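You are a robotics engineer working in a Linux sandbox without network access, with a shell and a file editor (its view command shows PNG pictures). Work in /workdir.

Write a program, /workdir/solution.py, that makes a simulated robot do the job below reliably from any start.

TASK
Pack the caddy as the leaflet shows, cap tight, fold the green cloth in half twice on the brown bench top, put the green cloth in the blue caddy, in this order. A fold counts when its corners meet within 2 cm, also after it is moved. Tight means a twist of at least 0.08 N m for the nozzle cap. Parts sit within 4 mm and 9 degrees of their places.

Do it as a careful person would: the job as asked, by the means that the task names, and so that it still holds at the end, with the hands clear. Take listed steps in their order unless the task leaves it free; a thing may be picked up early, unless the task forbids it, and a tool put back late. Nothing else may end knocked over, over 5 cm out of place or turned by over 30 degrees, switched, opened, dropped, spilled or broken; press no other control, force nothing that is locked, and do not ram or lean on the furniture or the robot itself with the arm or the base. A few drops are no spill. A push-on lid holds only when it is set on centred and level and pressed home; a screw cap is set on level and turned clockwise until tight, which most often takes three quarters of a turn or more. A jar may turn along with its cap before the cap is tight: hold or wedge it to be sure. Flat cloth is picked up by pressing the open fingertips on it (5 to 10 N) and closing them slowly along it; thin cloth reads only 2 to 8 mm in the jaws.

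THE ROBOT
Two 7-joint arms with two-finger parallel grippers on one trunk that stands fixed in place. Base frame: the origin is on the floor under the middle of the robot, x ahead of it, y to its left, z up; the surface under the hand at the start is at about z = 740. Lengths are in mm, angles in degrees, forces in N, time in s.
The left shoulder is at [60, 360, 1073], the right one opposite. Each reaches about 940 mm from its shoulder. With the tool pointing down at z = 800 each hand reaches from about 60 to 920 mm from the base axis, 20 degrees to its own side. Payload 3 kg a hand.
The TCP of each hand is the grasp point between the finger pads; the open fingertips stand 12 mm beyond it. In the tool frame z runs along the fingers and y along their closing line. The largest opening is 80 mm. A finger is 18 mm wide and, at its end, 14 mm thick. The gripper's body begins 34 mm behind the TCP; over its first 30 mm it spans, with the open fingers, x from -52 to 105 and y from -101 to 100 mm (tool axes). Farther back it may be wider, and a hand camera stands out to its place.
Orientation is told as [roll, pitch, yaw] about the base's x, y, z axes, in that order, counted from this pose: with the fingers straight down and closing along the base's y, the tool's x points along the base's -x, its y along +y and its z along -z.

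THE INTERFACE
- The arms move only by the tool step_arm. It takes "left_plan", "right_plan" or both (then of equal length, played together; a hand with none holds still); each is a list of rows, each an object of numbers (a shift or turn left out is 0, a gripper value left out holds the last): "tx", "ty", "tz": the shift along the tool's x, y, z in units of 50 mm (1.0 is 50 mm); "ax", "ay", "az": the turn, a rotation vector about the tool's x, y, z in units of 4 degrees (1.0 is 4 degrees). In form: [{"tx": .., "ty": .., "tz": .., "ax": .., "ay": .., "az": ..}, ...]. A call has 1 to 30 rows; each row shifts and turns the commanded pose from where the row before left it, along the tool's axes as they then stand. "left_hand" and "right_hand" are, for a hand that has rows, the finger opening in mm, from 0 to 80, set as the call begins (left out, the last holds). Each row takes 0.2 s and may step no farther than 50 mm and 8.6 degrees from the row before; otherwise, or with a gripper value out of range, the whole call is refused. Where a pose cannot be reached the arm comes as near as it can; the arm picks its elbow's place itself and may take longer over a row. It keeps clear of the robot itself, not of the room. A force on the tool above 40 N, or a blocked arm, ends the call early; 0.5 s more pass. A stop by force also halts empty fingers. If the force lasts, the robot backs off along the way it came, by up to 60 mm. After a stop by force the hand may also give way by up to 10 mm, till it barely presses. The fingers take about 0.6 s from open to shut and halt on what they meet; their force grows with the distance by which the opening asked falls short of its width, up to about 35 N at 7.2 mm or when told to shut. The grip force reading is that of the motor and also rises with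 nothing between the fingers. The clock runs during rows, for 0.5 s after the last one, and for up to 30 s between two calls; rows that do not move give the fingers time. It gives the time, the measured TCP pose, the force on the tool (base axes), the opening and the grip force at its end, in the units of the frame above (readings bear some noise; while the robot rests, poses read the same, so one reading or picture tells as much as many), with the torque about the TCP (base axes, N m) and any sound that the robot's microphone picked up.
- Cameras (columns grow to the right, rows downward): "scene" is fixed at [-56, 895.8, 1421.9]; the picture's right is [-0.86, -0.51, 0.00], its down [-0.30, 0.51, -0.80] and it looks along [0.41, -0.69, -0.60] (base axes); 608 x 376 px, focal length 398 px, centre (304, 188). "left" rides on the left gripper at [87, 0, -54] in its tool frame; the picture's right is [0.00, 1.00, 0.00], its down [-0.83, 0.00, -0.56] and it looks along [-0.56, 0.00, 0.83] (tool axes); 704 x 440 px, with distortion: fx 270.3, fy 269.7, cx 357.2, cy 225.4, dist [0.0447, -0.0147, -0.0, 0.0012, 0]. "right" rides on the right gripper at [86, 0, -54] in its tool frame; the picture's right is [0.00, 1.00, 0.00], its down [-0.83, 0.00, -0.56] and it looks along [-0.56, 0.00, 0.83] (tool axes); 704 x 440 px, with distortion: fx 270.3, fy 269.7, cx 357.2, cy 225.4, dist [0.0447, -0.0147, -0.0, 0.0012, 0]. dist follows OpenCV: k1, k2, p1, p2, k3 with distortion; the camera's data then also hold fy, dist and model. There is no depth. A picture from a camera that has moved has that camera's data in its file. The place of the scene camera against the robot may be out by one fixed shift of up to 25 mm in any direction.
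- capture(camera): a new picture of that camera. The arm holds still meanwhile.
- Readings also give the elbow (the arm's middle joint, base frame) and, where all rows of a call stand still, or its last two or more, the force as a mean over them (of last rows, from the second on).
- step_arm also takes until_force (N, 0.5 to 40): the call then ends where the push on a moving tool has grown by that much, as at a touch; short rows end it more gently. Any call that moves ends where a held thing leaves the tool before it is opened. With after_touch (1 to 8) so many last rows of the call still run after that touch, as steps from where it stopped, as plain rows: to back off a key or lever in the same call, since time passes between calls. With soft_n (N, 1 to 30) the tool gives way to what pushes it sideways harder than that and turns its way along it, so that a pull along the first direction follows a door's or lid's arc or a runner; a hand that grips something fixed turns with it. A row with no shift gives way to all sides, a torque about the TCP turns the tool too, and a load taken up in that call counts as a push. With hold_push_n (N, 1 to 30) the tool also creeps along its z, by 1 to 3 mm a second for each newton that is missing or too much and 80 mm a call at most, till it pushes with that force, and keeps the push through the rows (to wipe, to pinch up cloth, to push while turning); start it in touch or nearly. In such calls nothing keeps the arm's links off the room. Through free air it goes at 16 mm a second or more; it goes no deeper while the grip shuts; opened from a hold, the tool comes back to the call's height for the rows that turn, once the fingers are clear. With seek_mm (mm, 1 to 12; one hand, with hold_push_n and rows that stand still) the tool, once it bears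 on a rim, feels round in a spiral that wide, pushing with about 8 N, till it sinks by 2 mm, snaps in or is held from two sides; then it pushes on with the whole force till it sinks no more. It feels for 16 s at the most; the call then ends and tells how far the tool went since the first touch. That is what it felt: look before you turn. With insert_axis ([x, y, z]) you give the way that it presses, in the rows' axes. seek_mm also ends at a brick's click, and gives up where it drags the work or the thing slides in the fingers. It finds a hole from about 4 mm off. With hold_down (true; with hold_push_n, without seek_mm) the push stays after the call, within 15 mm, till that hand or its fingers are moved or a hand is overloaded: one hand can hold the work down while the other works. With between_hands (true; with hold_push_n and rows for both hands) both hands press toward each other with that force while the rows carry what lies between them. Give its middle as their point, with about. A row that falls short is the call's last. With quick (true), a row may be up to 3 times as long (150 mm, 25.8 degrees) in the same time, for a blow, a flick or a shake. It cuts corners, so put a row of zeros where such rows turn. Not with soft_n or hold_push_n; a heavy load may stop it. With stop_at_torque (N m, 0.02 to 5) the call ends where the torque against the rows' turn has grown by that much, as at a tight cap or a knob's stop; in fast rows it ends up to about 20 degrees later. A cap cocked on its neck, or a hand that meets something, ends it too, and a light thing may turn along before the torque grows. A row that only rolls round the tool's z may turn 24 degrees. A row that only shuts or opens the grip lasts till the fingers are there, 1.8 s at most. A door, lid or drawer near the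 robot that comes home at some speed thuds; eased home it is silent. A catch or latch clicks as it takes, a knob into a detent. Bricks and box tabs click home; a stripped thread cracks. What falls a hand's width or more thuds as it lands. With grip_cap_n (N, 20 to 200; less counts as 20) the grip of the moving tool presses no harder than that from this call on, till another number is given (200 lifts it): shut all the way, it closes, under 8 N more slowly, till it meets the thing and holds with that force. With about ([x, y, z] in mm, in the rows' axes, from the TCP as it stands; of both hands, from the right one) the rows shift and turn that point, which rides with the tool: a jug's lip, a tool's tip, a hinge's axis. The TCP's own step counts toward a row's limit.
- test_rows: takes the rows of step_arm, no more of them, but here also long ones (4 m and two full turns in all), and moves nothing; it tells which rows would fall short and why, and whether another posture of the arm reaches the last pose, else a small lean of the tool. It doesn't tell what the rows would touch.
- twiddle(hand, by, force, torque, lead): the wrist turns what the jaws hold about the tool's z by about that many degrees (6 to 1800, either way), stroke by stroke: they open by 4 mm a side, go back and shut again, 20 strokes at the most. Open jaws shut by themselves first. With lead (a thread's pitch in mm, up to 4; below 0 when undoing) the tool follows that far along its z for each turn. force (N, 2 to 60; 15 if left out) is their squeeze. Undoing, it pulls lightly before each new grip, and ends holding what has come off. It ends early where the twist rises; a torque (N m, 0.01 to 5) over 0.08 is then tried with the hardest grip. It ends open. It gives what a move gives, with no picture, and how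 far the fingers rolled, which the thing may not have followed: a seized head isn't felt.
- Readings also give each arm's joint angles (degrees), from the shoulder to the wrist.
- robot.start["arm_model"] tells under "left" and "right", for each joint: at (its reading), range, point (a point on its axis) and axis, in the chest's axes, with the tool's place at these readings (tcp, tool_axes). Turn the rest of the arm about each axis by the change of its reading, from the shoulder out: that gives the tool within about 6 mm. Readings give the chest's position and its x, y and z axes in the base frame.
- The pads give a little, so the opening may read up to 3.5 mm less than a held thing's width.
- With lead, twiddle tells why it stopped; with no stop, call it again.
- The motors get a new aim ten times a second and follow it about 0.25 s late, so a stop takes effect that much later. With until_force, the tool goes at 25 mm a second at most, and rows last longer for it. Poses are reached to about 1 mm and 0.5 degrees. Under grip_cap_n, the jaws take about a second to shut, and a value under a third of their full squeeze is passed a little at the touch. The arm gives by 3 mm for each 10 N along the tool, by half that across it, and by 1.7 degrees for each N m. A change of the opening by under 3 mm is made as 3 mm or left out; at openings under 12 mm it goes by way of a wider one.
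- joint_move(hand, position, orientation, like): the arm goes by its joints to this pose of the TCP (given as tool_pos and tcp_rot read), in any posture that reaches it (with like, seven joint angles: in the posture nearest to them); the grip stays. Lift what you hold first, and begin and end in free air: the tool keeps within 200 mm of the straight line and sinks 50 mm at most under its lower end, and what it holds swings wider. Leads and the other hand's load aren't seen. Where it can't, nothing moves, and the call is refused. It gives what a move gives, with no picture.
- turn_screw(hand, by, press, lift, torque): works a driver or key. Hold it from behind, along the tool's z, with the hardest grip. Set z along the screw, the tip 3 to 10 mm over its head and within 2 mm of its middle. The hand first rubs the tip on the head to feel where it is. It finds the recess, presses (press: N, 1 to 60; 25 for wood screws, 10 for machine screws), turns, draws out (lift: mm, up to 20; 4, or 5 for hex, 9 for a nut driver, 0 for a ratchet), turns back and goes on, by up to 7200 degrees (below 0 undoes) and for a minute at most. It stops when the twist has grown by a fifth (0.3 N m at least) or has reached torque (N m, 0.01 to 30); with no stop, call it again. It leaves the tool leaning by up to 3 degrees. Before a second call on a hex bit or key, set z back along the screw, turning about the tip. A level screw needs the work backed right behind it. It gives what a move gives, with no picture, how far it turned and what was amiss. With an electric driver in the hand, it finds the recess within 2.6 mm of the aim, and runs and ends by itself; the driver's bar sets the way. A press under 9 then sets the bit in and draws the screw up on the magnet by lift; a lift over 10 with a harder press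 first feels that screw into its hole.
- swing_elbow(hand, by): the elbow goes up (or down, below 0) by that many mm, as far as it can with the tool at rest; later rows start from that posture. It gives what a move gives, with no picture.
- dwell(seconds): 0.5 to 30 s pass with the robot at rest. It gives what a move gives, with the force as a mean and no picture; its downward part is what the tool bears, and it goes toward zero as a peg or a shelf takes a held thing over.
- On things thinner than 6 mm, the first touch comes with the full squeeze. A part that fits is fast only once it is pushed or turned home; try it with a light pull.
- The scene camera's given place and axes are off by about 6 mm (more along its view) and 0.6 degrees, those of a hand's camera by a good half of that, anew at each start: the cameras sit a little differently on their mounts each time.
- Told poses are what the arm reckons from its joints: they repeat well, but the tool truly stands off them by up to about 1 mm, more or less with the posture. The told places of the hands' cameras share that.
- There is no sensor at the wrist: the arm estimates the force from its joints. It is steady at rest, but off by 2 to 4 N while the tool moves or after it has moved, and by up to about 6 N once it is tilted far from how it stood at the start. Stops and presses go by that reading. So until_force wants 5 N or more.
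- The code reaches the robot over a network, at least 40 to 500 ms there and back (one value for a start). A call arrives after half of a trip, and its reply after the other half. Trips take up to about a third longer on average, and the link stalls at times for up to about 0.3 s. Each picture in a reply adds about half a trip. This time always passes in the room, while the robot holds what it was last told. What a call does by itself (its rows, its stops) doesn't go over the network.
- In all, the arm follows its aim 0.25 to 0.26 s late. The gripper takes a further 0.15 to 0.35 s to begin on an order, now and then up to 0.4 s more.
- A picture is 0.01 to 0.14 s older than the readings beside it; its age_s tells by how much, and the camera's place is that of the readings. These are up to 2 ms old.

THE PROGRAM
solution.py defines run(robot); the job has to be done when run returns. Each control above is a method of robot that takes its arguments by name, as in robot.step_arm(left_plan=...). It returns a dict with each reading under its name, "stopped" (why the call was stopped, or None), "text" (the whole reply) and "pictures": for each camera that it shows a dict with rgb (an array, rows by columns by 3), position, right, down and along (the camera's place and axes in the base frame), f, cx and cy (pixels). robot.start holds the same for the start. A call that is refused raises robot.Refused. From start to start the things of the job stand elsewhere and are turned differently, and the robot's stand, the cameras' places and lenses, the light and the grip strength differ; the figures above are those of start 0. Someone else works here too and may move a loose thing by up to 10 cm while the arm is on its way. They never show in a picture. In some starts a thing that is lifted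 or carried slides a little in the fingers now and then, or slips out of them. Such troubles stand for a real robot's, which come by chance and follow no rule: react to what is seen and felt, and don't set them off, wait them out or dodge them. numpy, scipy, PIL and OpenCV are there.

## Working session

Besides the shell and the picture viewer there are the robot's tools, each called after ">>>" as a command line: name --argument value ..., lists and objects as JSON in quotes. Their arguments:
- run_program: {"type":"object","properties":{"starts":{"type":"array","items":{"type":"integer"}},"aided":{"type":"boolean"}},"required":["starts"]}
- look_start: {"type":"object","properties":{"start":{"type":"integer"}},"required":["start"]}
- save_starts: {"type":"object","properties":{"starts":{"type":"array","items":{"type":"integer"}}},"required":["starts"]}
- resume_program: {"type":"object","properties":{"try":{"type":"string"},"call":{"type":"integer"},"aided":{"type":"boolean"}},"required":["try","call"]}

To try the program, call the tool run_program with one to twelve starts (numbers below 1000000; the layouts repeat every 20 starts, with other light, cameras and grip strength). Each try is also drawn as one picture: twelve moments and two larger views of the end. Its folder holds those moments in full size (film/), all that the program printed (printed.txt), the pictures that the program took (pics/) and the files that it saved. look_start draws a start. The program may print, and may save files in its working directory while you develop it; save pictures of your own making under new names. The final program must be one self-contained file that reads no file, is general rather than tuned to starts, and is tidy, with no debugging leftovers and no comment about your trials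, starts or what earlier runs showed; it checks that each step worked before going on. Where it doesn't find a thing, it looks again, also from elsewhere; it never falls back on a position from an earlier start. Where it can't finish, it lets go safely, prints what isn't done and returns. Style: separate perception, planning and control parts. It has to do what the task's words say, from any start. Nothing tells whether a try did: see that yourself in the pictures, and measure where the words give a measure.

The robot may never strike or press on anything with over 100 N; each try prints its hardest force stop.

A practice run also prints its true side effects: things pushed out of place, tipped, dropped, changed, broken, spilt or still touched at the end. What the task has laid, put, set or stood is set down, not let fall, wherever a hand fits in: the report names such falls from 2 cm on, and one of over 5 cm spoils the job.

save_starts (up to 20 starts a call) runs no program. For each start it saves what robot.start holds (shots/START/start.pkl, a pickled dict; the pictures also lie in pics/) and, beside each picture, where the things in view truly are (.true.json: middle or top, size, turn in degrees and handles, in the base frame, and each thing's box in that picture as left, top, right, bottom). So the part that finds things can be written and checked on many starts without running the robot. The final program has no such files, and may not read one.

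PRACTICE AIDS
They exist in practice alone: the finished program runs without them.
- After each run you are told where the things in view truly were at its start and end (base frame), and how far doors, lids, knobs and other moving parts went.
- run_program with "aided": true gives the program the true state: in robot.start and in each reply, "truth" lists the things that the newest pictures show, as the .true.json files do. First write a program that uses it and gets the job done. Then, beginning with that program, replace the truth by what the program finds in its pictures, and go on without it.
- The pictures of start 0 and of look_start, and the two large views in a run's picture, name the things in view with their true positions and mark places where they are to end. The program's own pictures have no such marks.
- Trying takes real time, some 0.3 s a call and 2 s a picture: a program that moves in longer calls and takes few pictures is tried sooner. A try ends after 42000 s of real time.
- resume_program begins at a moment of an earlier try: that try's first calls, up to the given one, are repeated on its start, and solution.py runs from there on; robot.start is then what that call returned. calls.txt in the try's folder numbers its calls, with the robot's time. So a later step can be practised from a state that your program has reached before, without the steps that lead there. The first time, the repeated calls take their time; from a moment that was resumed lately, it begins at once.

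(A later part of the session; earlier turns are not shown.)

View /workdir/dev/v.png

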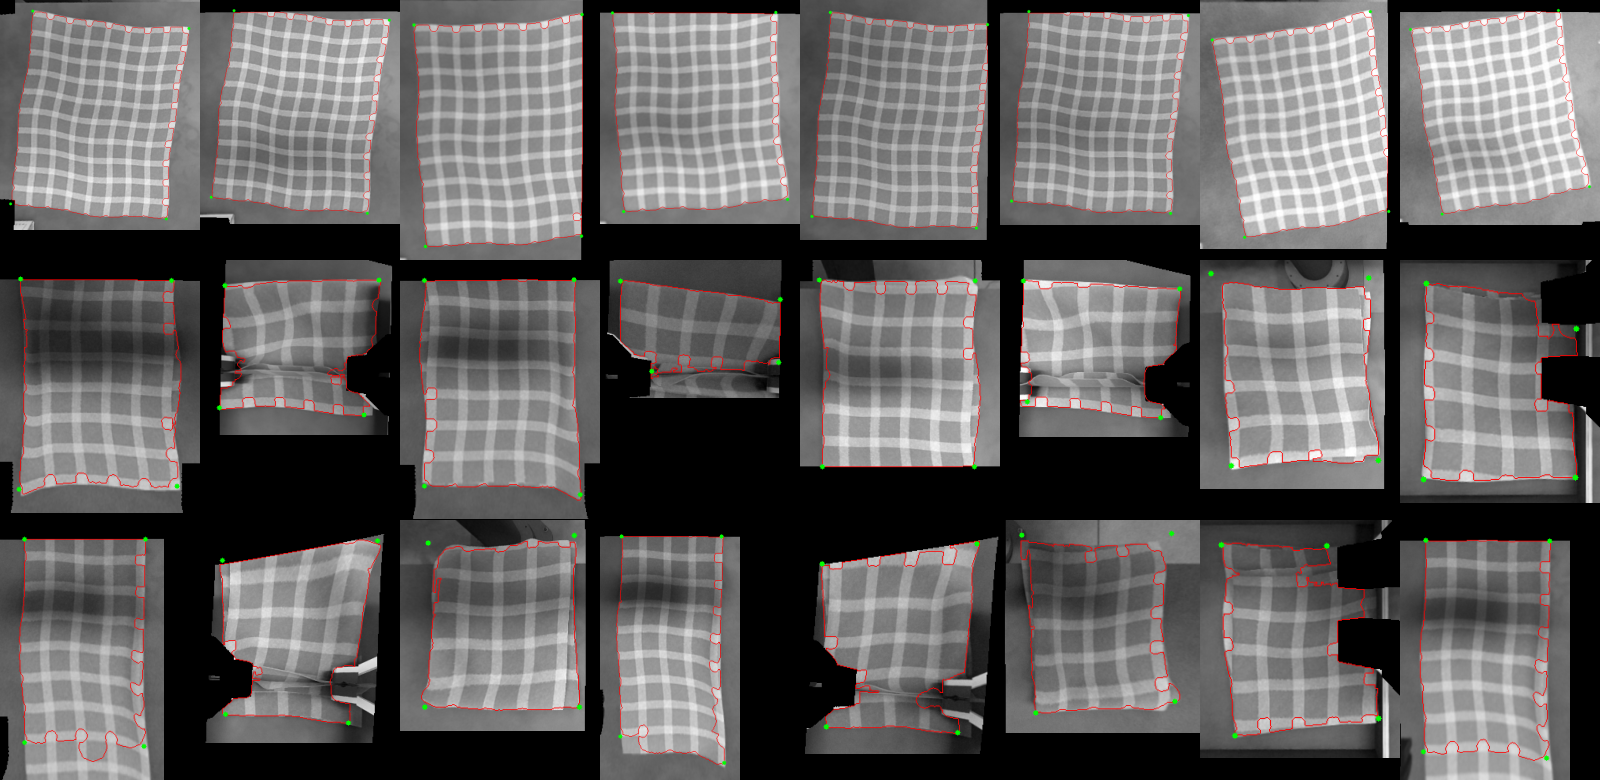

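```bash
cd /workdir; ls; wc -l src/*.py; cat mk.sh; cat src/a_geometry.py src/b_models.py
```

```text
__pycache__
build.sh
dev
mk.sh
pics
runs
shots
solution.py
src
start0
  102 src/a_geometry.py
  236 src/b_models.py
  431 src/c_perception.py
   99 src/c_sight.py
  335 src/d_planning.py
  140 src/e_control.py
  298 src/f_packing.py
    4 src/z_run.py
 1645 total
#!/bin/bash
# mk.sh [dev files...]: build solution.py
cd /workdir; (cat src/[a-z]_*.py; for f in "$@"; do cat dev/$f.py; done) > solution.py; python3 -m py_compile solution.py
"""Pack the caddy as the leaflet shows, fold the green cloth in half twice and lay it in the caddy.

Parts: geometry, models, perception, planning, control, and the job itself.
Lengths are in mm, angles in degrees, places in the base frame.
"""
import contextlib
import copy
import functools
import itertools
from collections import namedtuple

import cv2
import numpy as np
from scipy.spatial import ConvexHull, cKDTree
from scipy.spatial.transform import Rotation

# ======================================================================================
# Geometry
# ======================================================================================

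X, Y, UP = np.eye(3)
TOOL_DOWN = np.diag([-1.0, 1.0, -1.0])
norm = np.linalg.norm


def vec(*values):
    return np.array(values, float)


def unit(v):
    return v / np.maximum(norm(v, axis=-1, keepdims=True), 1e-9)


def flat(v):
    return np.asarray(v, float) * [1, 1, 0]


def heading(v):
    return np.degrees(np.arctan2(v[1], v[0]))


def direction(angle):
    return vec(np.cos(np.radians(angle)), np.sin(np.radians(angle)), 0)


def wrap(angle, period=360):
    return (angle + period / 2) % period - period / 2


def rotation(vector):
    """Matrix of a rotation vector given in degrees."""
    return cv2.Rodrigues(np.radians(np.asarray(vector, float)))[0]


def rotation_vector(matrix):
    return np.degrees(cv2.Rodrigues(matrix)[0].ravel())


def turn(axis, angle):
    return rotation(unit(axis) * angle)


def blend(first, second, share):
    return first @ rotation(rotation_vector(first.T @ second) * share)


def tool_axes(yaw, tilt=0):
    """Fingers down at this yaw; a positive tilt leans the wrist toward the camera's side."""
    return turn(UP, yaw) @ TOOL_DOWN @ turn(Y, -tilt)


class Pose:
    """A place p and axes R (as columns). `a @ b` chains two poses or carries points."""

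    def __init__(self, p=(0, 0, 0), R=np.eye(3)):
        self.p, self.R = np.array(p, float), R

    def __matmul__(self, other):
        if isinstance(other, Pose):
            return Pose(self.p + self.R @ other.p, self.R @ other.R)
        return self.p + np.asarray(other, float) @ self.R.T

    def __add__(self, shift):
        return Pose(self.p + shift, self.R)

    def inverse(self):
        return Pose(-self.p @ self.R, self.R.T)

    def back(self, distance):
        return self + self.R[:, 2] * -distance

    def at_height(self, z):
        return self + UP * (z - self.p[2])

    def toward(self, other, share):
        return Pose(self.p + (other.p - self.p) * share, blend(self.R, other.R, share))

    def steps_to(self, other, length, angle):
        """Poses up to the other one, no more than this length and angle apart."""
        count = max(norm(other.p - self.p) / length, norm(rotation_vector(self.R.T @ other.R)) / angle, 1)
        count = int(np.ceil(count))
        return [self.toward(other, k / count) for k in range(1, count + 1)]

# ======================================================================================
# Models: the shapes of the things and of the hand
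# ======================================================================================

BENCH = 740.0
CAMERA = vec(87, 0, -54)

Edges = namedtuple("Edges", "points tangents first second weights")


def edge_samples(start, end, first, second, spacing=3.0):
    """Points along an edge between two faces with the given normals."""
    length = norm(end - start)
    count = max(1, int(length / max(spacing, length / 24)))
    points = start + np.outer((np.arange(count) + 0.5) / count, end - start)
    same = [np.tile(v, (count, 1)) for v in (unit(end - start), first, second)]
    return Edges(points, *same, np.full(count, min(length / count / spacing, 1.0)))


def joined(edges):
    return Edges(*(np.concatenate(column) for column in zip(*edges)))


def faces_eye(a, b, bend):
    """Whether an edge shows, by the cosines of its two faces toward the eye and toward each other."""
    return ((a > 0) != (b > 0)) | ((a > 0.1) & (b > 0.1) & ((bend < 0.5) | (bend > 0.9999)))


class Solid:
    """A convex body of one colour."""

    def __init__(self, corners, colour=None):
        self.hull = hull = ConvexHull(corners)
        self.corners, self.colour = hull.points[hull.vertices], colour
        self.planes = np.unique(hull.equations.round(5), axis=0)

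    def edges(self):
        hull, found = self.hull, []
        for face, neighbours in enumerate(hull.neighbors):
            for k, other in enumerate(neighbours):
                first, second = hull.equations[[face, other], :3]
                if face < other and first @ second < 0.9999:
                    found.append(edge_samples(*hull.points[np.delete(hull.simplices[face], k)], first, second))
        return joined(found)

    def distance(self, points):
        return (points @ self.planes[:, :3].T + self.planes[:, 3]).max(-1)

    def hides(self, points, eye, depth=0.3):
        """Whether the sight lines from the points to the eye pass through the body."""
        near = points @ self.planes[:, :3].T + self.planes[:, 3] + depth
        far = eye @ self.planes[:, :3].T + self.planes[:, 3] + depth
        share = near / np.where(np.abs(near - far) < 1e-9, 1e-9, near - far)
        enter = np.where(near > 0, np.where(far > 0, 2, share), 0).max(-1)
        return enter < np.where((near <= 0) & (far > 0), share, 1).min(-1)

    def surface(self, spacing):
        points = []
        for triangle in self.hull.points[self.hull.simplices]:
            n = int(norm(triangle - np.roll(triangle, 1, 0), axis=1).max() / spacing) + 1
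            i, j = np.triu_indices(n + 1)
            points.append(np.stack([i, j - i, n - j], 1) / n @ triangle)
        points = np.vstack([self.corners] + points)
        return points[np.unique((points / spacing * 1.3).round(), axis=0, return_index=True)[1]]


def box(xs, ys, zs, colour=None):
    return Solid(list(itertools.product(xs, ys, zs)), colour)


def ring(radius, z, centre=(0, 0), sides=24):
    return [direction(a) * radius + (*centre, z) for a in np.arange(sides) * 360 / sides]


def lathe(profile, colour=None, sides=24):
    return Solid([p for radius, z in profile for p in ring(radius, z, sides=sides)], colour)


def rectangle(half_x, half_y, z, centre=(0, 0)):
    return [vec(centre[0] + a * half_x, centre[1] + b * half_y, z) for a, b in ((1, 1), (-1, 1), (-1, -1), (1, -1))]


class Shape:
    """Solids in one frame, with the outlines of holes in their level faces."""

    def __init__(self, solids, holes=(), spacing=4):
        self.solids = solids
        rims = [edge_samples(a, b, UP, UP, 2.0) for hole in holes for a, b in zip(hole, hole[1:] + hole[:1])]
        self.edges = joined([solid.edges() for solid in solids] + rims)
        self.corners = np.vstack([solid.corners for solid in solids])
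        self.points = np.vstack([solid.surface(spacing) for solid in solids])
        self.sparse_edges = Edges(*(column[::len(column) // 120 + 1] for column in self.edges))
        low, high = solids[0].corners.min(0), solids[0].corners.max(0)
        self.core = low + (high - low) * list(itertools.product((0.25, 0.75), (0.25, 0.75), (0.15, 0.5, 0.85)))

    def distance(self, points):
        return np.min([solid.distance(points) for solid in self.solids], axis=0)

    def hides(self, points, eye, depth=0.3):
        return np.any([solid.hides(points, eye, depth) for solid in self.solids], axis=0)

    def visible_edges(self, eye):
        """Samples of the outlines and sharp creases that can be seen from the eye."""
        e = self.edges
        sight = unit(eye - e.points)
        keep = faces_eye((sight * e.first).sum(1), (sight * e.second).sum(1), (e.first * e.second).sum(1))
        keep[keep] = ~self.hides(e.points[keep], eye)
        return Edges(*(column[keep] for column in e))


HAND_BODY = [Solid([(side * x, y, z) for side in (1, -1) for y in (-101, 101)
                    for x, z in ((18, -34), (21, -70), (32, -90), (32, -110))]),
             box((-52, -20), (-17, 17), (-83, -48)),
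             box((74, 110), (-17, 17), (-84, -52)),
             box((20, 100), (-20, 20), (-112, -80)),
             lathe([(46, -110), (62, -125), (62, -260)], sides=8)]


@functools.lru_cache(None)
def finger_shape(opening):
    half = opening / 2
    tips = [box((-9, 9), (side * half, side * (half + 14)), (-10, 12), "pad") for side in (1, -1)]
    knuckles = [Solid([(x, side * (half + y), z) for x in (-10.5, 10.5)
                       for y, z in ((2, -10), (16, -10), (27, -25), (27, -36), (2, -36))]) for side in (1, -1)]
    return Shape(tips + knuckles, spacing=40)


class FingerMarks:
    """The crisp edges of the wide open fingertips, which the hand's camera always has in sight."""

    LINES = (((9, 42, 9.6), (9, 53, 9.6)), ((9, 49.2, -5), (9, 49.2, 7)), ((9, 54, -5), (9, 54, 8)),
             ((-8, 41.5, -5.7), (-8, 47, -5.7)), ((-7, 48.2, -5.7), (8, 48.2, -5.7)))

    def visible_edges(self, eye):
        return joined([edge_samples(*np.multiply(line, (1, side, 1)), X, X, 1.5)
                       for line in self.LINES for side in (1, -1)])


@functools.lru_cache(None)
def hand_shape(opening):
    """The gripper in its tool frame."""
    return Shape(finger_shape(opening).solids + HAND_BODY, spacing=40)


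Grasp = namedtuple("Grasp", "pose width cost makeshift", defaults=[False])


def holds(height, closing, width, cost, short=0, tilts=range(-90, 91, 10)):
    """Grasps across a part's axis at this height, with the closing line at this heading."""
    return [Grasp(Pose(UP * height, tool_axes(closing - 90, tilt)).back(short), width, cost) for tilt in tilts]


class Part:
    """A thing to pack. Its frame stands at the middle of its foot, as it is to sit in the caddy.

    twins: turns that leave it looking the same. rests: turns in which it can be set on a level top;
    tipped: those in which it may come to lie besides.
    """

    def __init__(self, name, solids, twins, rests, grasps, tipped=()):
        self.name, self.shape, self.twins = name, Shape(solids, spacing=3), twins
        self.height = self.shape.corners[:, 2].max()
        self.middle, self.heart = UP * self.height / 2, UP * self.shape.points[:, 2].mean()
        self.rests, self.tipped = ([self.resting(rotation(way)) for way in ways] for ways in (rests, tipped))
        self.grasps = [grasp for grasp in grasps if self.clears_hand(grasp)]

    def resting(self, R):
        return Pose(-flat(R @ self.middle) - UP * (self.shape.corners @ R[2]).min(), R)

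    def yaws(self, rest, step):
        """The turns about the upright in which the part looks different when it rests that way."""
        alike = sum(np.allclose(rest.R[2] @ twin.R, rest.R[2], atol=0.01) for twin in self.twins)
        return range(0, 360 // alike, step)

    def clears_hand(self, grasp):
        points = grasp.pose.inverse() @ self.shape.points
        bulges = (np.abs(points[:, 1]) > grasp.width / 2 + 1) & (np.abs(points[:, 0]) < 9) & (points[:, 2] < 12)
        return not bulges.any() and min(solid.distance(points).min() for solid in HAND_BODY) > 2.5


def spins(count):
    return [Pose(R=turn(UP, 360 * k / count)) for k in range(count)]


def rounded_block(half, radius, height, colour):
    arc = [direction(a) * radius + np.sign(direction(a // 90 * 90 + 45)) * (half - radius)
           for quarter in range(0, 360, 90) for a in quarter + vec(0, 30, 60, 89.9)]
    levels = [(z, cut) for low, cut in ((0, 1), (0.3, 0.3), (1, 0)) for z in (low * radius, height - low * radius)]
    return Solid([p * (1 - cut * radius / half) + UP * z for p in arc for z, cut in levels], colour)


BOTTLE = Part("bottle", [rounded_block(22, 4, 85, "white"), lathe([(19.8, 85), (11.5, 95.5)]),
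                         lathe([(10.5, 95.5), (10.5, 110)])],
              spins(4), [0 * Y, 90 * Y], holds(78, 90, 44, 0) + holds(64, 90, 44, 2))
CAP = Part("cap", [lathe([(14.9, 0), (14.9, 16.1)], "red"), lathe([(4.5, 16.1), (1.9, 40)])],
           spins(24), [90 * Y, 0 * Y],
           holds(9.5, 90, 30, 0, tilts=[*range(-70, -10, 10), *range(20, 80, 10)])
           + holds(9.5, 90, 30, 5, tilts=(-90, -80, -10, 0, 10, 80, 90)) + holds(14.5, 90, 30, 2, tilts=[0]),
           tipped=[118.5 * Y])
BRUSH = Part("brush", [lathe([(7.9, 0), (7.9, 72)], "orange"), lathe([(8.3, 72), (8.3, 98)]),
                       lathe([(8.3, 98), (11.3, 116.7), (9.6, 126)])],
             spins(24), [88.5 * Y], holds(80, 90, 16, 0) + holds(76, 90, 16, 2, 4.5))
PENCIL = Part("pencil", [box((-3.9, 3.9), (-6.8, 6.8), (0, 104), "yellow"), lathe([(4, 104), (0.5, 121.5)], sides=8)],
              spins(2), [90 * Y],
              holds(92, 90, 14, 0) + holds(92, 0, 8, 2) + holds(90, 90, 14, 3, 9.5), tipped=[90 * X])
PAD = Part("pad", [box((-6, 6), (-20, 20), (0, 60), "wood")],
           spins(2) + [spin @ Pose(UP * 60, turn(Y, 180)) for spin in spins(2)],
           [0 * Y, 90 * Y, 90 * X],
           holds(55, 90, 40, 0) + holds(54, 0, 12, 1) + holds(52, 90, 40, 3, 7.5))

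FLOOR, INSERT_TOP, WALL_TOP = 6.0, 30.0, 42.0
INSERT_Y = -110.0
SOCKETS = {"bottle": 93.5, "brush": 36.3, "pencil": -6.6, "first pad": -50.0, "second pad": -95.0}
PARTS = {"bottle": BOTTLE, "cap": CAP, "brush": BRUSH, "pencil": PENCIL, "first pad": PAD, "second pad": PAD}
CADDY = Shape([box((-131, -125), (-148, 148), (0, WALL_TOP)), box((125, 131), (-148, 148), (0, WALL_TOP)),
               box((-126, 126), (-148, -142), (0, WALL_TOP)), box((-126, 126), (142, 148), (0, WALL_TOP)),
               box((-126, 126), (-78, -72), (0, WALL_TOP)), box((-125, 125), (-142, -78), (0, INSERT_TOP)),
               box((-125, 125), (-72, 142), (0, FLOOR))],
              [rectangle(23.3, 23.3, INSERT_TOP, (SOCKETS["bottle"], INSERT_Y)),
               ring(8.8, INSERT_TOP, (SOCKETS["brush"], INSERT_Y)),
               rectangle(5, 8, INSERT_TOP, (SOCKETS["pencil"], INSERT_Y)),
               rectangle(7, 21.2, INSERT_TOP, (SOCKETS["first pad"], INSERT_Y)),
               rectangle(7, 21.2, INSERT_TOP, (SOCKETS["second pad"], INSERT_Y))], spacing=6)
COMPARTMENT = vec(0, 35, FLOOR)
CAP_SEAT, CAP_LOOSE = 96.0, 6.0

RACK_FLOOR, RACK_TOP = 5.0, 23.0
RACK_SLOTS = ((BRUSH, 65.0), (PENCIL, 19.0), (PAD, -26.0), (PAD, -71.0))
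RACK = Shape([box((-97, 97), (-26.3, 26.3), (0, RACK_TOP), "wood")],
             [rectangle(7, 21.2, RACK_TOP, (x, 0)) for part, x in RACK_SLOTS if part is PAD], spacing=6)
LEAFLET = Shape([Solid([(x, y, z) for y in (-210, 210) for x, z in ((0, 0), (153, 265), (193, 0))], "white")],
                spacing=12)

SHEET, STRIP, PACKET = vec(400, 320), vec(400, 160), vec(200, 160)
DROOP = 0.47
```

```bash
cd /workdir; cat src/c_sight.py src/e_control.py src/z_run.py
```

```text
class TopView:
    """Pictures of the bench redrawn as seen from straight above, one cell a millimetre, x down and y across."""

    ORIGIN, SIZE = vec(130, -420, 0), (960, 1220)

    def __init__(self, views, level=BENCH + 2):
        points = np.stack(np.meshgrid(*map(np.arange, self.SIZE), [level], indexing="ij"), -1)[:, :, 0] + self.ORIGIN
        total, count = 0, 0
        for view in views:
            clear = np.ones(view.rgb.shape[:2], np.uint8)
            for shape, pose in view.blockers:
                for solid in shape.solids:
                    cv2.fillConvexPoly(clear, cv2.convexHull(np.int32(view.pixels(pose @ solid.corners))), 0)
            pixels = view.pixels(points)
            seen = view.within(pixels) & (view.sample(pixels, cv2.erode(clear, np.ones((9, 9)))) > 0)
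            total = total + seen[..., None] * view.sample(pixels, np.dstack([view.chroma, view.rgb[..., 1]]))
            count = count + seen
        self.eye, self.seen = views[0].pose.p, count > 0
        self.redness, self.yellowness, self.brightness = np.moveaxis(total / np.maximum(count, 1)[..., None], 2, 0)

    @staticmethod
    def near(mask, distance):
        return cv2.distanceTransform(np.uint8(~mask), cv2.DIST_L2, 3) <= distance

    def cloth_outline(self):
        """Points round the patch with the most green squares, and which of them lie where the sight ends."""
        greenness = (self.yellowness - self.redness) / 2
        green = (greenness > 0.27) & (self.yellowness > 0.12)
        _, labels, stats, middles = cv2.connectedComponentsWithStats(np.uint8(green))
        areas = stats[:, cv2.CC_STAT_AREA]
        green &= ((areas > 15) & (areas < 8000))[labels]
        checked = ~self.near(~self.near(green, 9), 9)
        stripes = checked & ~self.near(green, 3) & self.seen
        if stripes.sum() < 300:
            return np.zeros((0, 3)), np.zeros(0, bool)
        pale = (greenness > np.median(greenness[stripes]) - 0.045) & self.near(green, 17)
        pale &= self.brightness > 0.55 * np.median(self.brightness[stripes])
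        mask = cv2.morphologyEx(np.uint8(checked | pale), cv2.MORPH_OPEN, np.ones((3, 3)))
        squares = middles[(areas > 250) & (areas < 2500)]
        contour = max(cv2.findContours(mask, cv2.RETR_EXTERNAL, cv2.CHAIN_APPROX_NONE)[0],
                      key=lambda line: sum(cv2.pointPolygonTest(line, tuple(p), False) > 0 for p in squares))
        y, x = contour[:, 0].T
        return np.c_[x, y, 0 * x] + self.ORIGIN, self.near(~self.seen, 4)[x, y]

    def bench(self, caddy):
        """The x of the brown top's near edge and the y of its left edge."""
        def last_brown(redness, seen):
            lines = [line[shown] for line, shown in zip(redness, seen)]
            profile = np.array([np.percentile(line, 80) if len(line) > 60 else np.nan for line in lines])
            drops = np.nan_to_num(profile[:-6] - profile[6:])
            if drops.max() < 0.08:
                raise Trouble("the bench's edge is not to be seen")
            return drops.argmax() + 3

        x, y = (caddy.p - self.ORIGIN)[:2].astype(int)
        redness = cv2.GaussianBlur(self.redness, (0, 0), 1.5)
        near = last_brown(*(a[x::-1, y + 170:y + 520] for a in (redness, self.seen)))
        left = last_brown(*(a[x - near + 10:x + 250, y + 400:].T for a in (redness, self.seen)))
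        return Bench(x - near + self.ORIGIN[0], y + 400 + left + self.ORIGIN[1])


Bench = namedtuple("Bench", "near left")


def corner(outline, first, second):
    """The corner of an outline toward two directions, by the sides that meet there."""
    a, b = outline @ first, outline @ second
    tip = np.argmax(a + b)
    sides = [np.append(along[(np.abs(along[tip] - along) < 16) & (np.abs(across[tip] - across - 19) < 14)], along[tip])
             for along, across in ((a, b), (b, a))]
    return first * np.percentile(sides[0], 65) + second * np.percentile(sides[1], 65)


class Cloth:
    """The cloth as a four-cornered patch. Its long side runs along `ahead`; corners[end, side] with -1 and 1."""

    def __init__(self, outline, ahead, eye, bench):
        _, size, angle = cv2.minAreaRect(np.float32(outline[:, :2]))
        along = direction(angle + 90 * (size[1] > size[0]))
        along *= np.sign(along @ ahead)
        self.outline, self.corners = outline, {}
        for end, side in itertools.product((-1, 1), repeat=2):
            point = corner(outline, along * end, np.cross(UP, along) * side)
            droop = DROOP * max(bench.near - point[0], 0)
            point = point + flat(point - eye) * droop / (eye[2] - BENCH)
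            self.corners[end, side] = point - X * droop * DROOP / 2
        length, width = (sum(key[k] * point for key, point in self.corners.items()) / 2 for k in (0, 1))
        self.centre, self.size = sum(self.corners.values()) / 4, vec(norm(length), norm(width))
        self.ahead = unit(length + np.cross(width, UP))
        self.leftward = np.cross(UP, self.ahead)
        self.fullness = cv2.contourArea(np.float32(outline[:, :2])) / self.size.prod()

    def measures(self, size):
        return (np.abs(self.size - size) < 32).all() and 0.85 < self.fullness < 1.15

    def middle_of(self, end):
        return (self.corners[end, -1] + self.corners[end, 1]) / 2

# ======================================================================================
# Control
# ======================================================================================


class Trouble(Exception):
    """A step went wrong; it may be tried again."""


class Slipped(Trouble):
    """The held thing has left the fingers."""


class OutOfReach(Trouble):
    """The arm came only near to a pose."""


class Body:
    """The robot's arms and cameras, driven by poses."""

    def __init__(self, robot):
        self.robot, self.reading = robot, robot.start
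        self.arms = {hand: Arm(robot.start, hand) for hand in HANDS}
        self.mounts = {hand: Pose() for hand in HANDS}
        self.aim = {hand: self.pose(hand) for hand in HANDS}

    def pose(self, hand):
        angles = Rotation.from_euler("xyz", self.reading[hand + "_tcp_rot"], degrees=True)
        return Pose(self.reading[hand + "_tool_pos"], angles.as_matrix() @ TOOL_DOWN)

    def joints(self, hand):
        return np.array(self.reading[hand + "_joint angles"], float)

    def opening(self, hand):
        return self.reading[hand + "_grip_width"]

    def look(self, hand):
        picture = self.robot.capture(camera=hand)["pictures"][hand]
        return View(picture, self.mounts[hand], self.pose(hand), self.opening(hand))

    def call(self, control, hands, **arguments):
        """Uses a control that leaves the hands wherever it ends."""
        try:
            self.reading = getattr(self.robot, control)(**arguments)
        except self.robot.Refused as refusal:
            raise Trouble(f"{control} was refused: {refusal}")
        self.aim.update({hand: self.pose(hand) for hand in hands})

    def rows(self, ways, length, angle):
        """Equally many rows for each hand, through the poses of its way."""
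        here, rows = {hand: self.aim[hand] for hand in ways}, {hand: [] for hand in ways}
        for poses in zip(*ways.values()):
            count = max(len(here[hand].steps_to(pose, length, angle)) for hand, pose in zip(ways, poses))
            for hand, pose in zip(ways, poses):
                stops = [here[hand].toward(pose, k / count) for k in range(count + 1)]
                for step in (a.inverse() @ b for a, b in zip(stops, stops[1:])):
                    numbers = [*step.p / 50, *rotation_vector(step.R) / 4]
                    rows[hand].append(dict(zip(("tx", "ty", "tz", "ax", "ay", "az"), map(float, numbers))))
                here[hand] = pose
        return rows

    def move(self, ways, length=45, angle=8, opening=None, rest=0, **options):
        """Leads the hands through their ways together. True if that ended early at the touch asked for."""
        rows = {hand: plan + [{}] * rest for hand, plan in self.rows(ways, length, angle).items()}
        if opening is not None:
            options.update({hand + "_hand": float(opening) for hand in ways})
        for first in range(0, len(next(iter(rows.values()))), 30):
            self.call("step_arm", ways, **{hand + "_plan": rows[hand][first:first + 30] for hand in ways}, **options)
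            stopped = self.reading["stopped"]
            if stopped and "left the tool" in stopped:
                raise Slipped("the held thing left the fingers")
            if stopped and "until_force" in options and ("as was asked" in stopped or "its limit" in stopped):
                return True
            if stopped:
                raise Trouble(stopped)
            if "out of reach" in self.reading["text"]:
                raise OutOfReach("a pose was out of reach")
        for hand, way in ways.items():
            if "hold_push_n" not in options and norm(self.aim[hand].p - way[-1].p) < 4:
                self.aim[hand] = way[-1]
        return False

    def go(self, hand, *poses, **options):
        return self.move({hand: poses}, **options)

    def exactly(self, hand, pose):
        """The aim under which the hand, which stands a little off its aim, comes to the pose."""
        now, aim = self.pose(hand), self.aim[hand]
        return Pose(pose.p + aim.p - now.p, aim.R @ now.R.T @ pose.R)

    def grip(self, hands, opening, rest=2, **options):
        """Sets the fingers. A jolt as they meet a thing stops the call, so it is given once more."""
        try:
            self.move({hand: [self.aim[hand]] for hand in hands}, opening=opening, rest=rest, **options)
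        except Trouble:
            self.move({hand: [self.aim[hand]] for hand in hands}, opening=opening, rest=rest, **options)

    def withdraw(self, hand, *poses):
        """Goes through the poses into free air, as far as the arm can."""
        for pose in poses:
            with contextlib.suppress(OutOfReach):
                self.go(hand, pose, length=30)

    def enter(self, hand, route):
        """Takes the hand from free air to the first pose of a route, in the route's posture."""
        first = route.way[0]
        if route.by_rows:
            self.go(hand, first)
            return
        self.withdraw(hand, hub(self.aim[hand]))
        angles = Rotation.from_matrix(first.R @ TOOL_DOWN).as_euler("xyz", degrees=True)
        self.call("joint_move", [hand], hand=hand, position=first.p.tolist(), orientation=angles.tolist(),
                  like=route.joints.tolist())

    def enter_any(self, hand, routes):
        """Enters the first of the routes that the robot takes, and gives its index."""
        for k, route in enumerate(routes[:6]):
            try:
                self.enter(hand, route if k == 0 else route._replace(by_rows=False))
                return k
            except Trouble:
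                continue
        raise Trouble("the arm found no way there")

    def reach(self, hand, pose):
        """From free air to another pose in free air."""
        arm, state = self.arms[hand], (self.joints(hand), self.aim[hand])
        routes = arm.routes([[pose]], *state, by_rows_only=True)[0]
        if not routes or routes[0].cost > 3:
            routes = arm.routes([[hub(pose), pose]], *state)[0]
        if len(routes[self.enter_any(hand, routes)].way) > 1:
            self.go(hand, pose)

    def look_from(self, hand, eye, yaw, target):
        self.reach(hand, viewpoint(self.arms[hand], eye, yaw, target))
        return self.look(hand)

    def park(self, hand):
        self.reach(hand, Pose(self.arms[hand].shoulder * (1, 1.45, 0) + (420, 0, CRUISE), tool_axes(0)))


def run(robot):
    Packer(Body(robot), Scene()).run()
```

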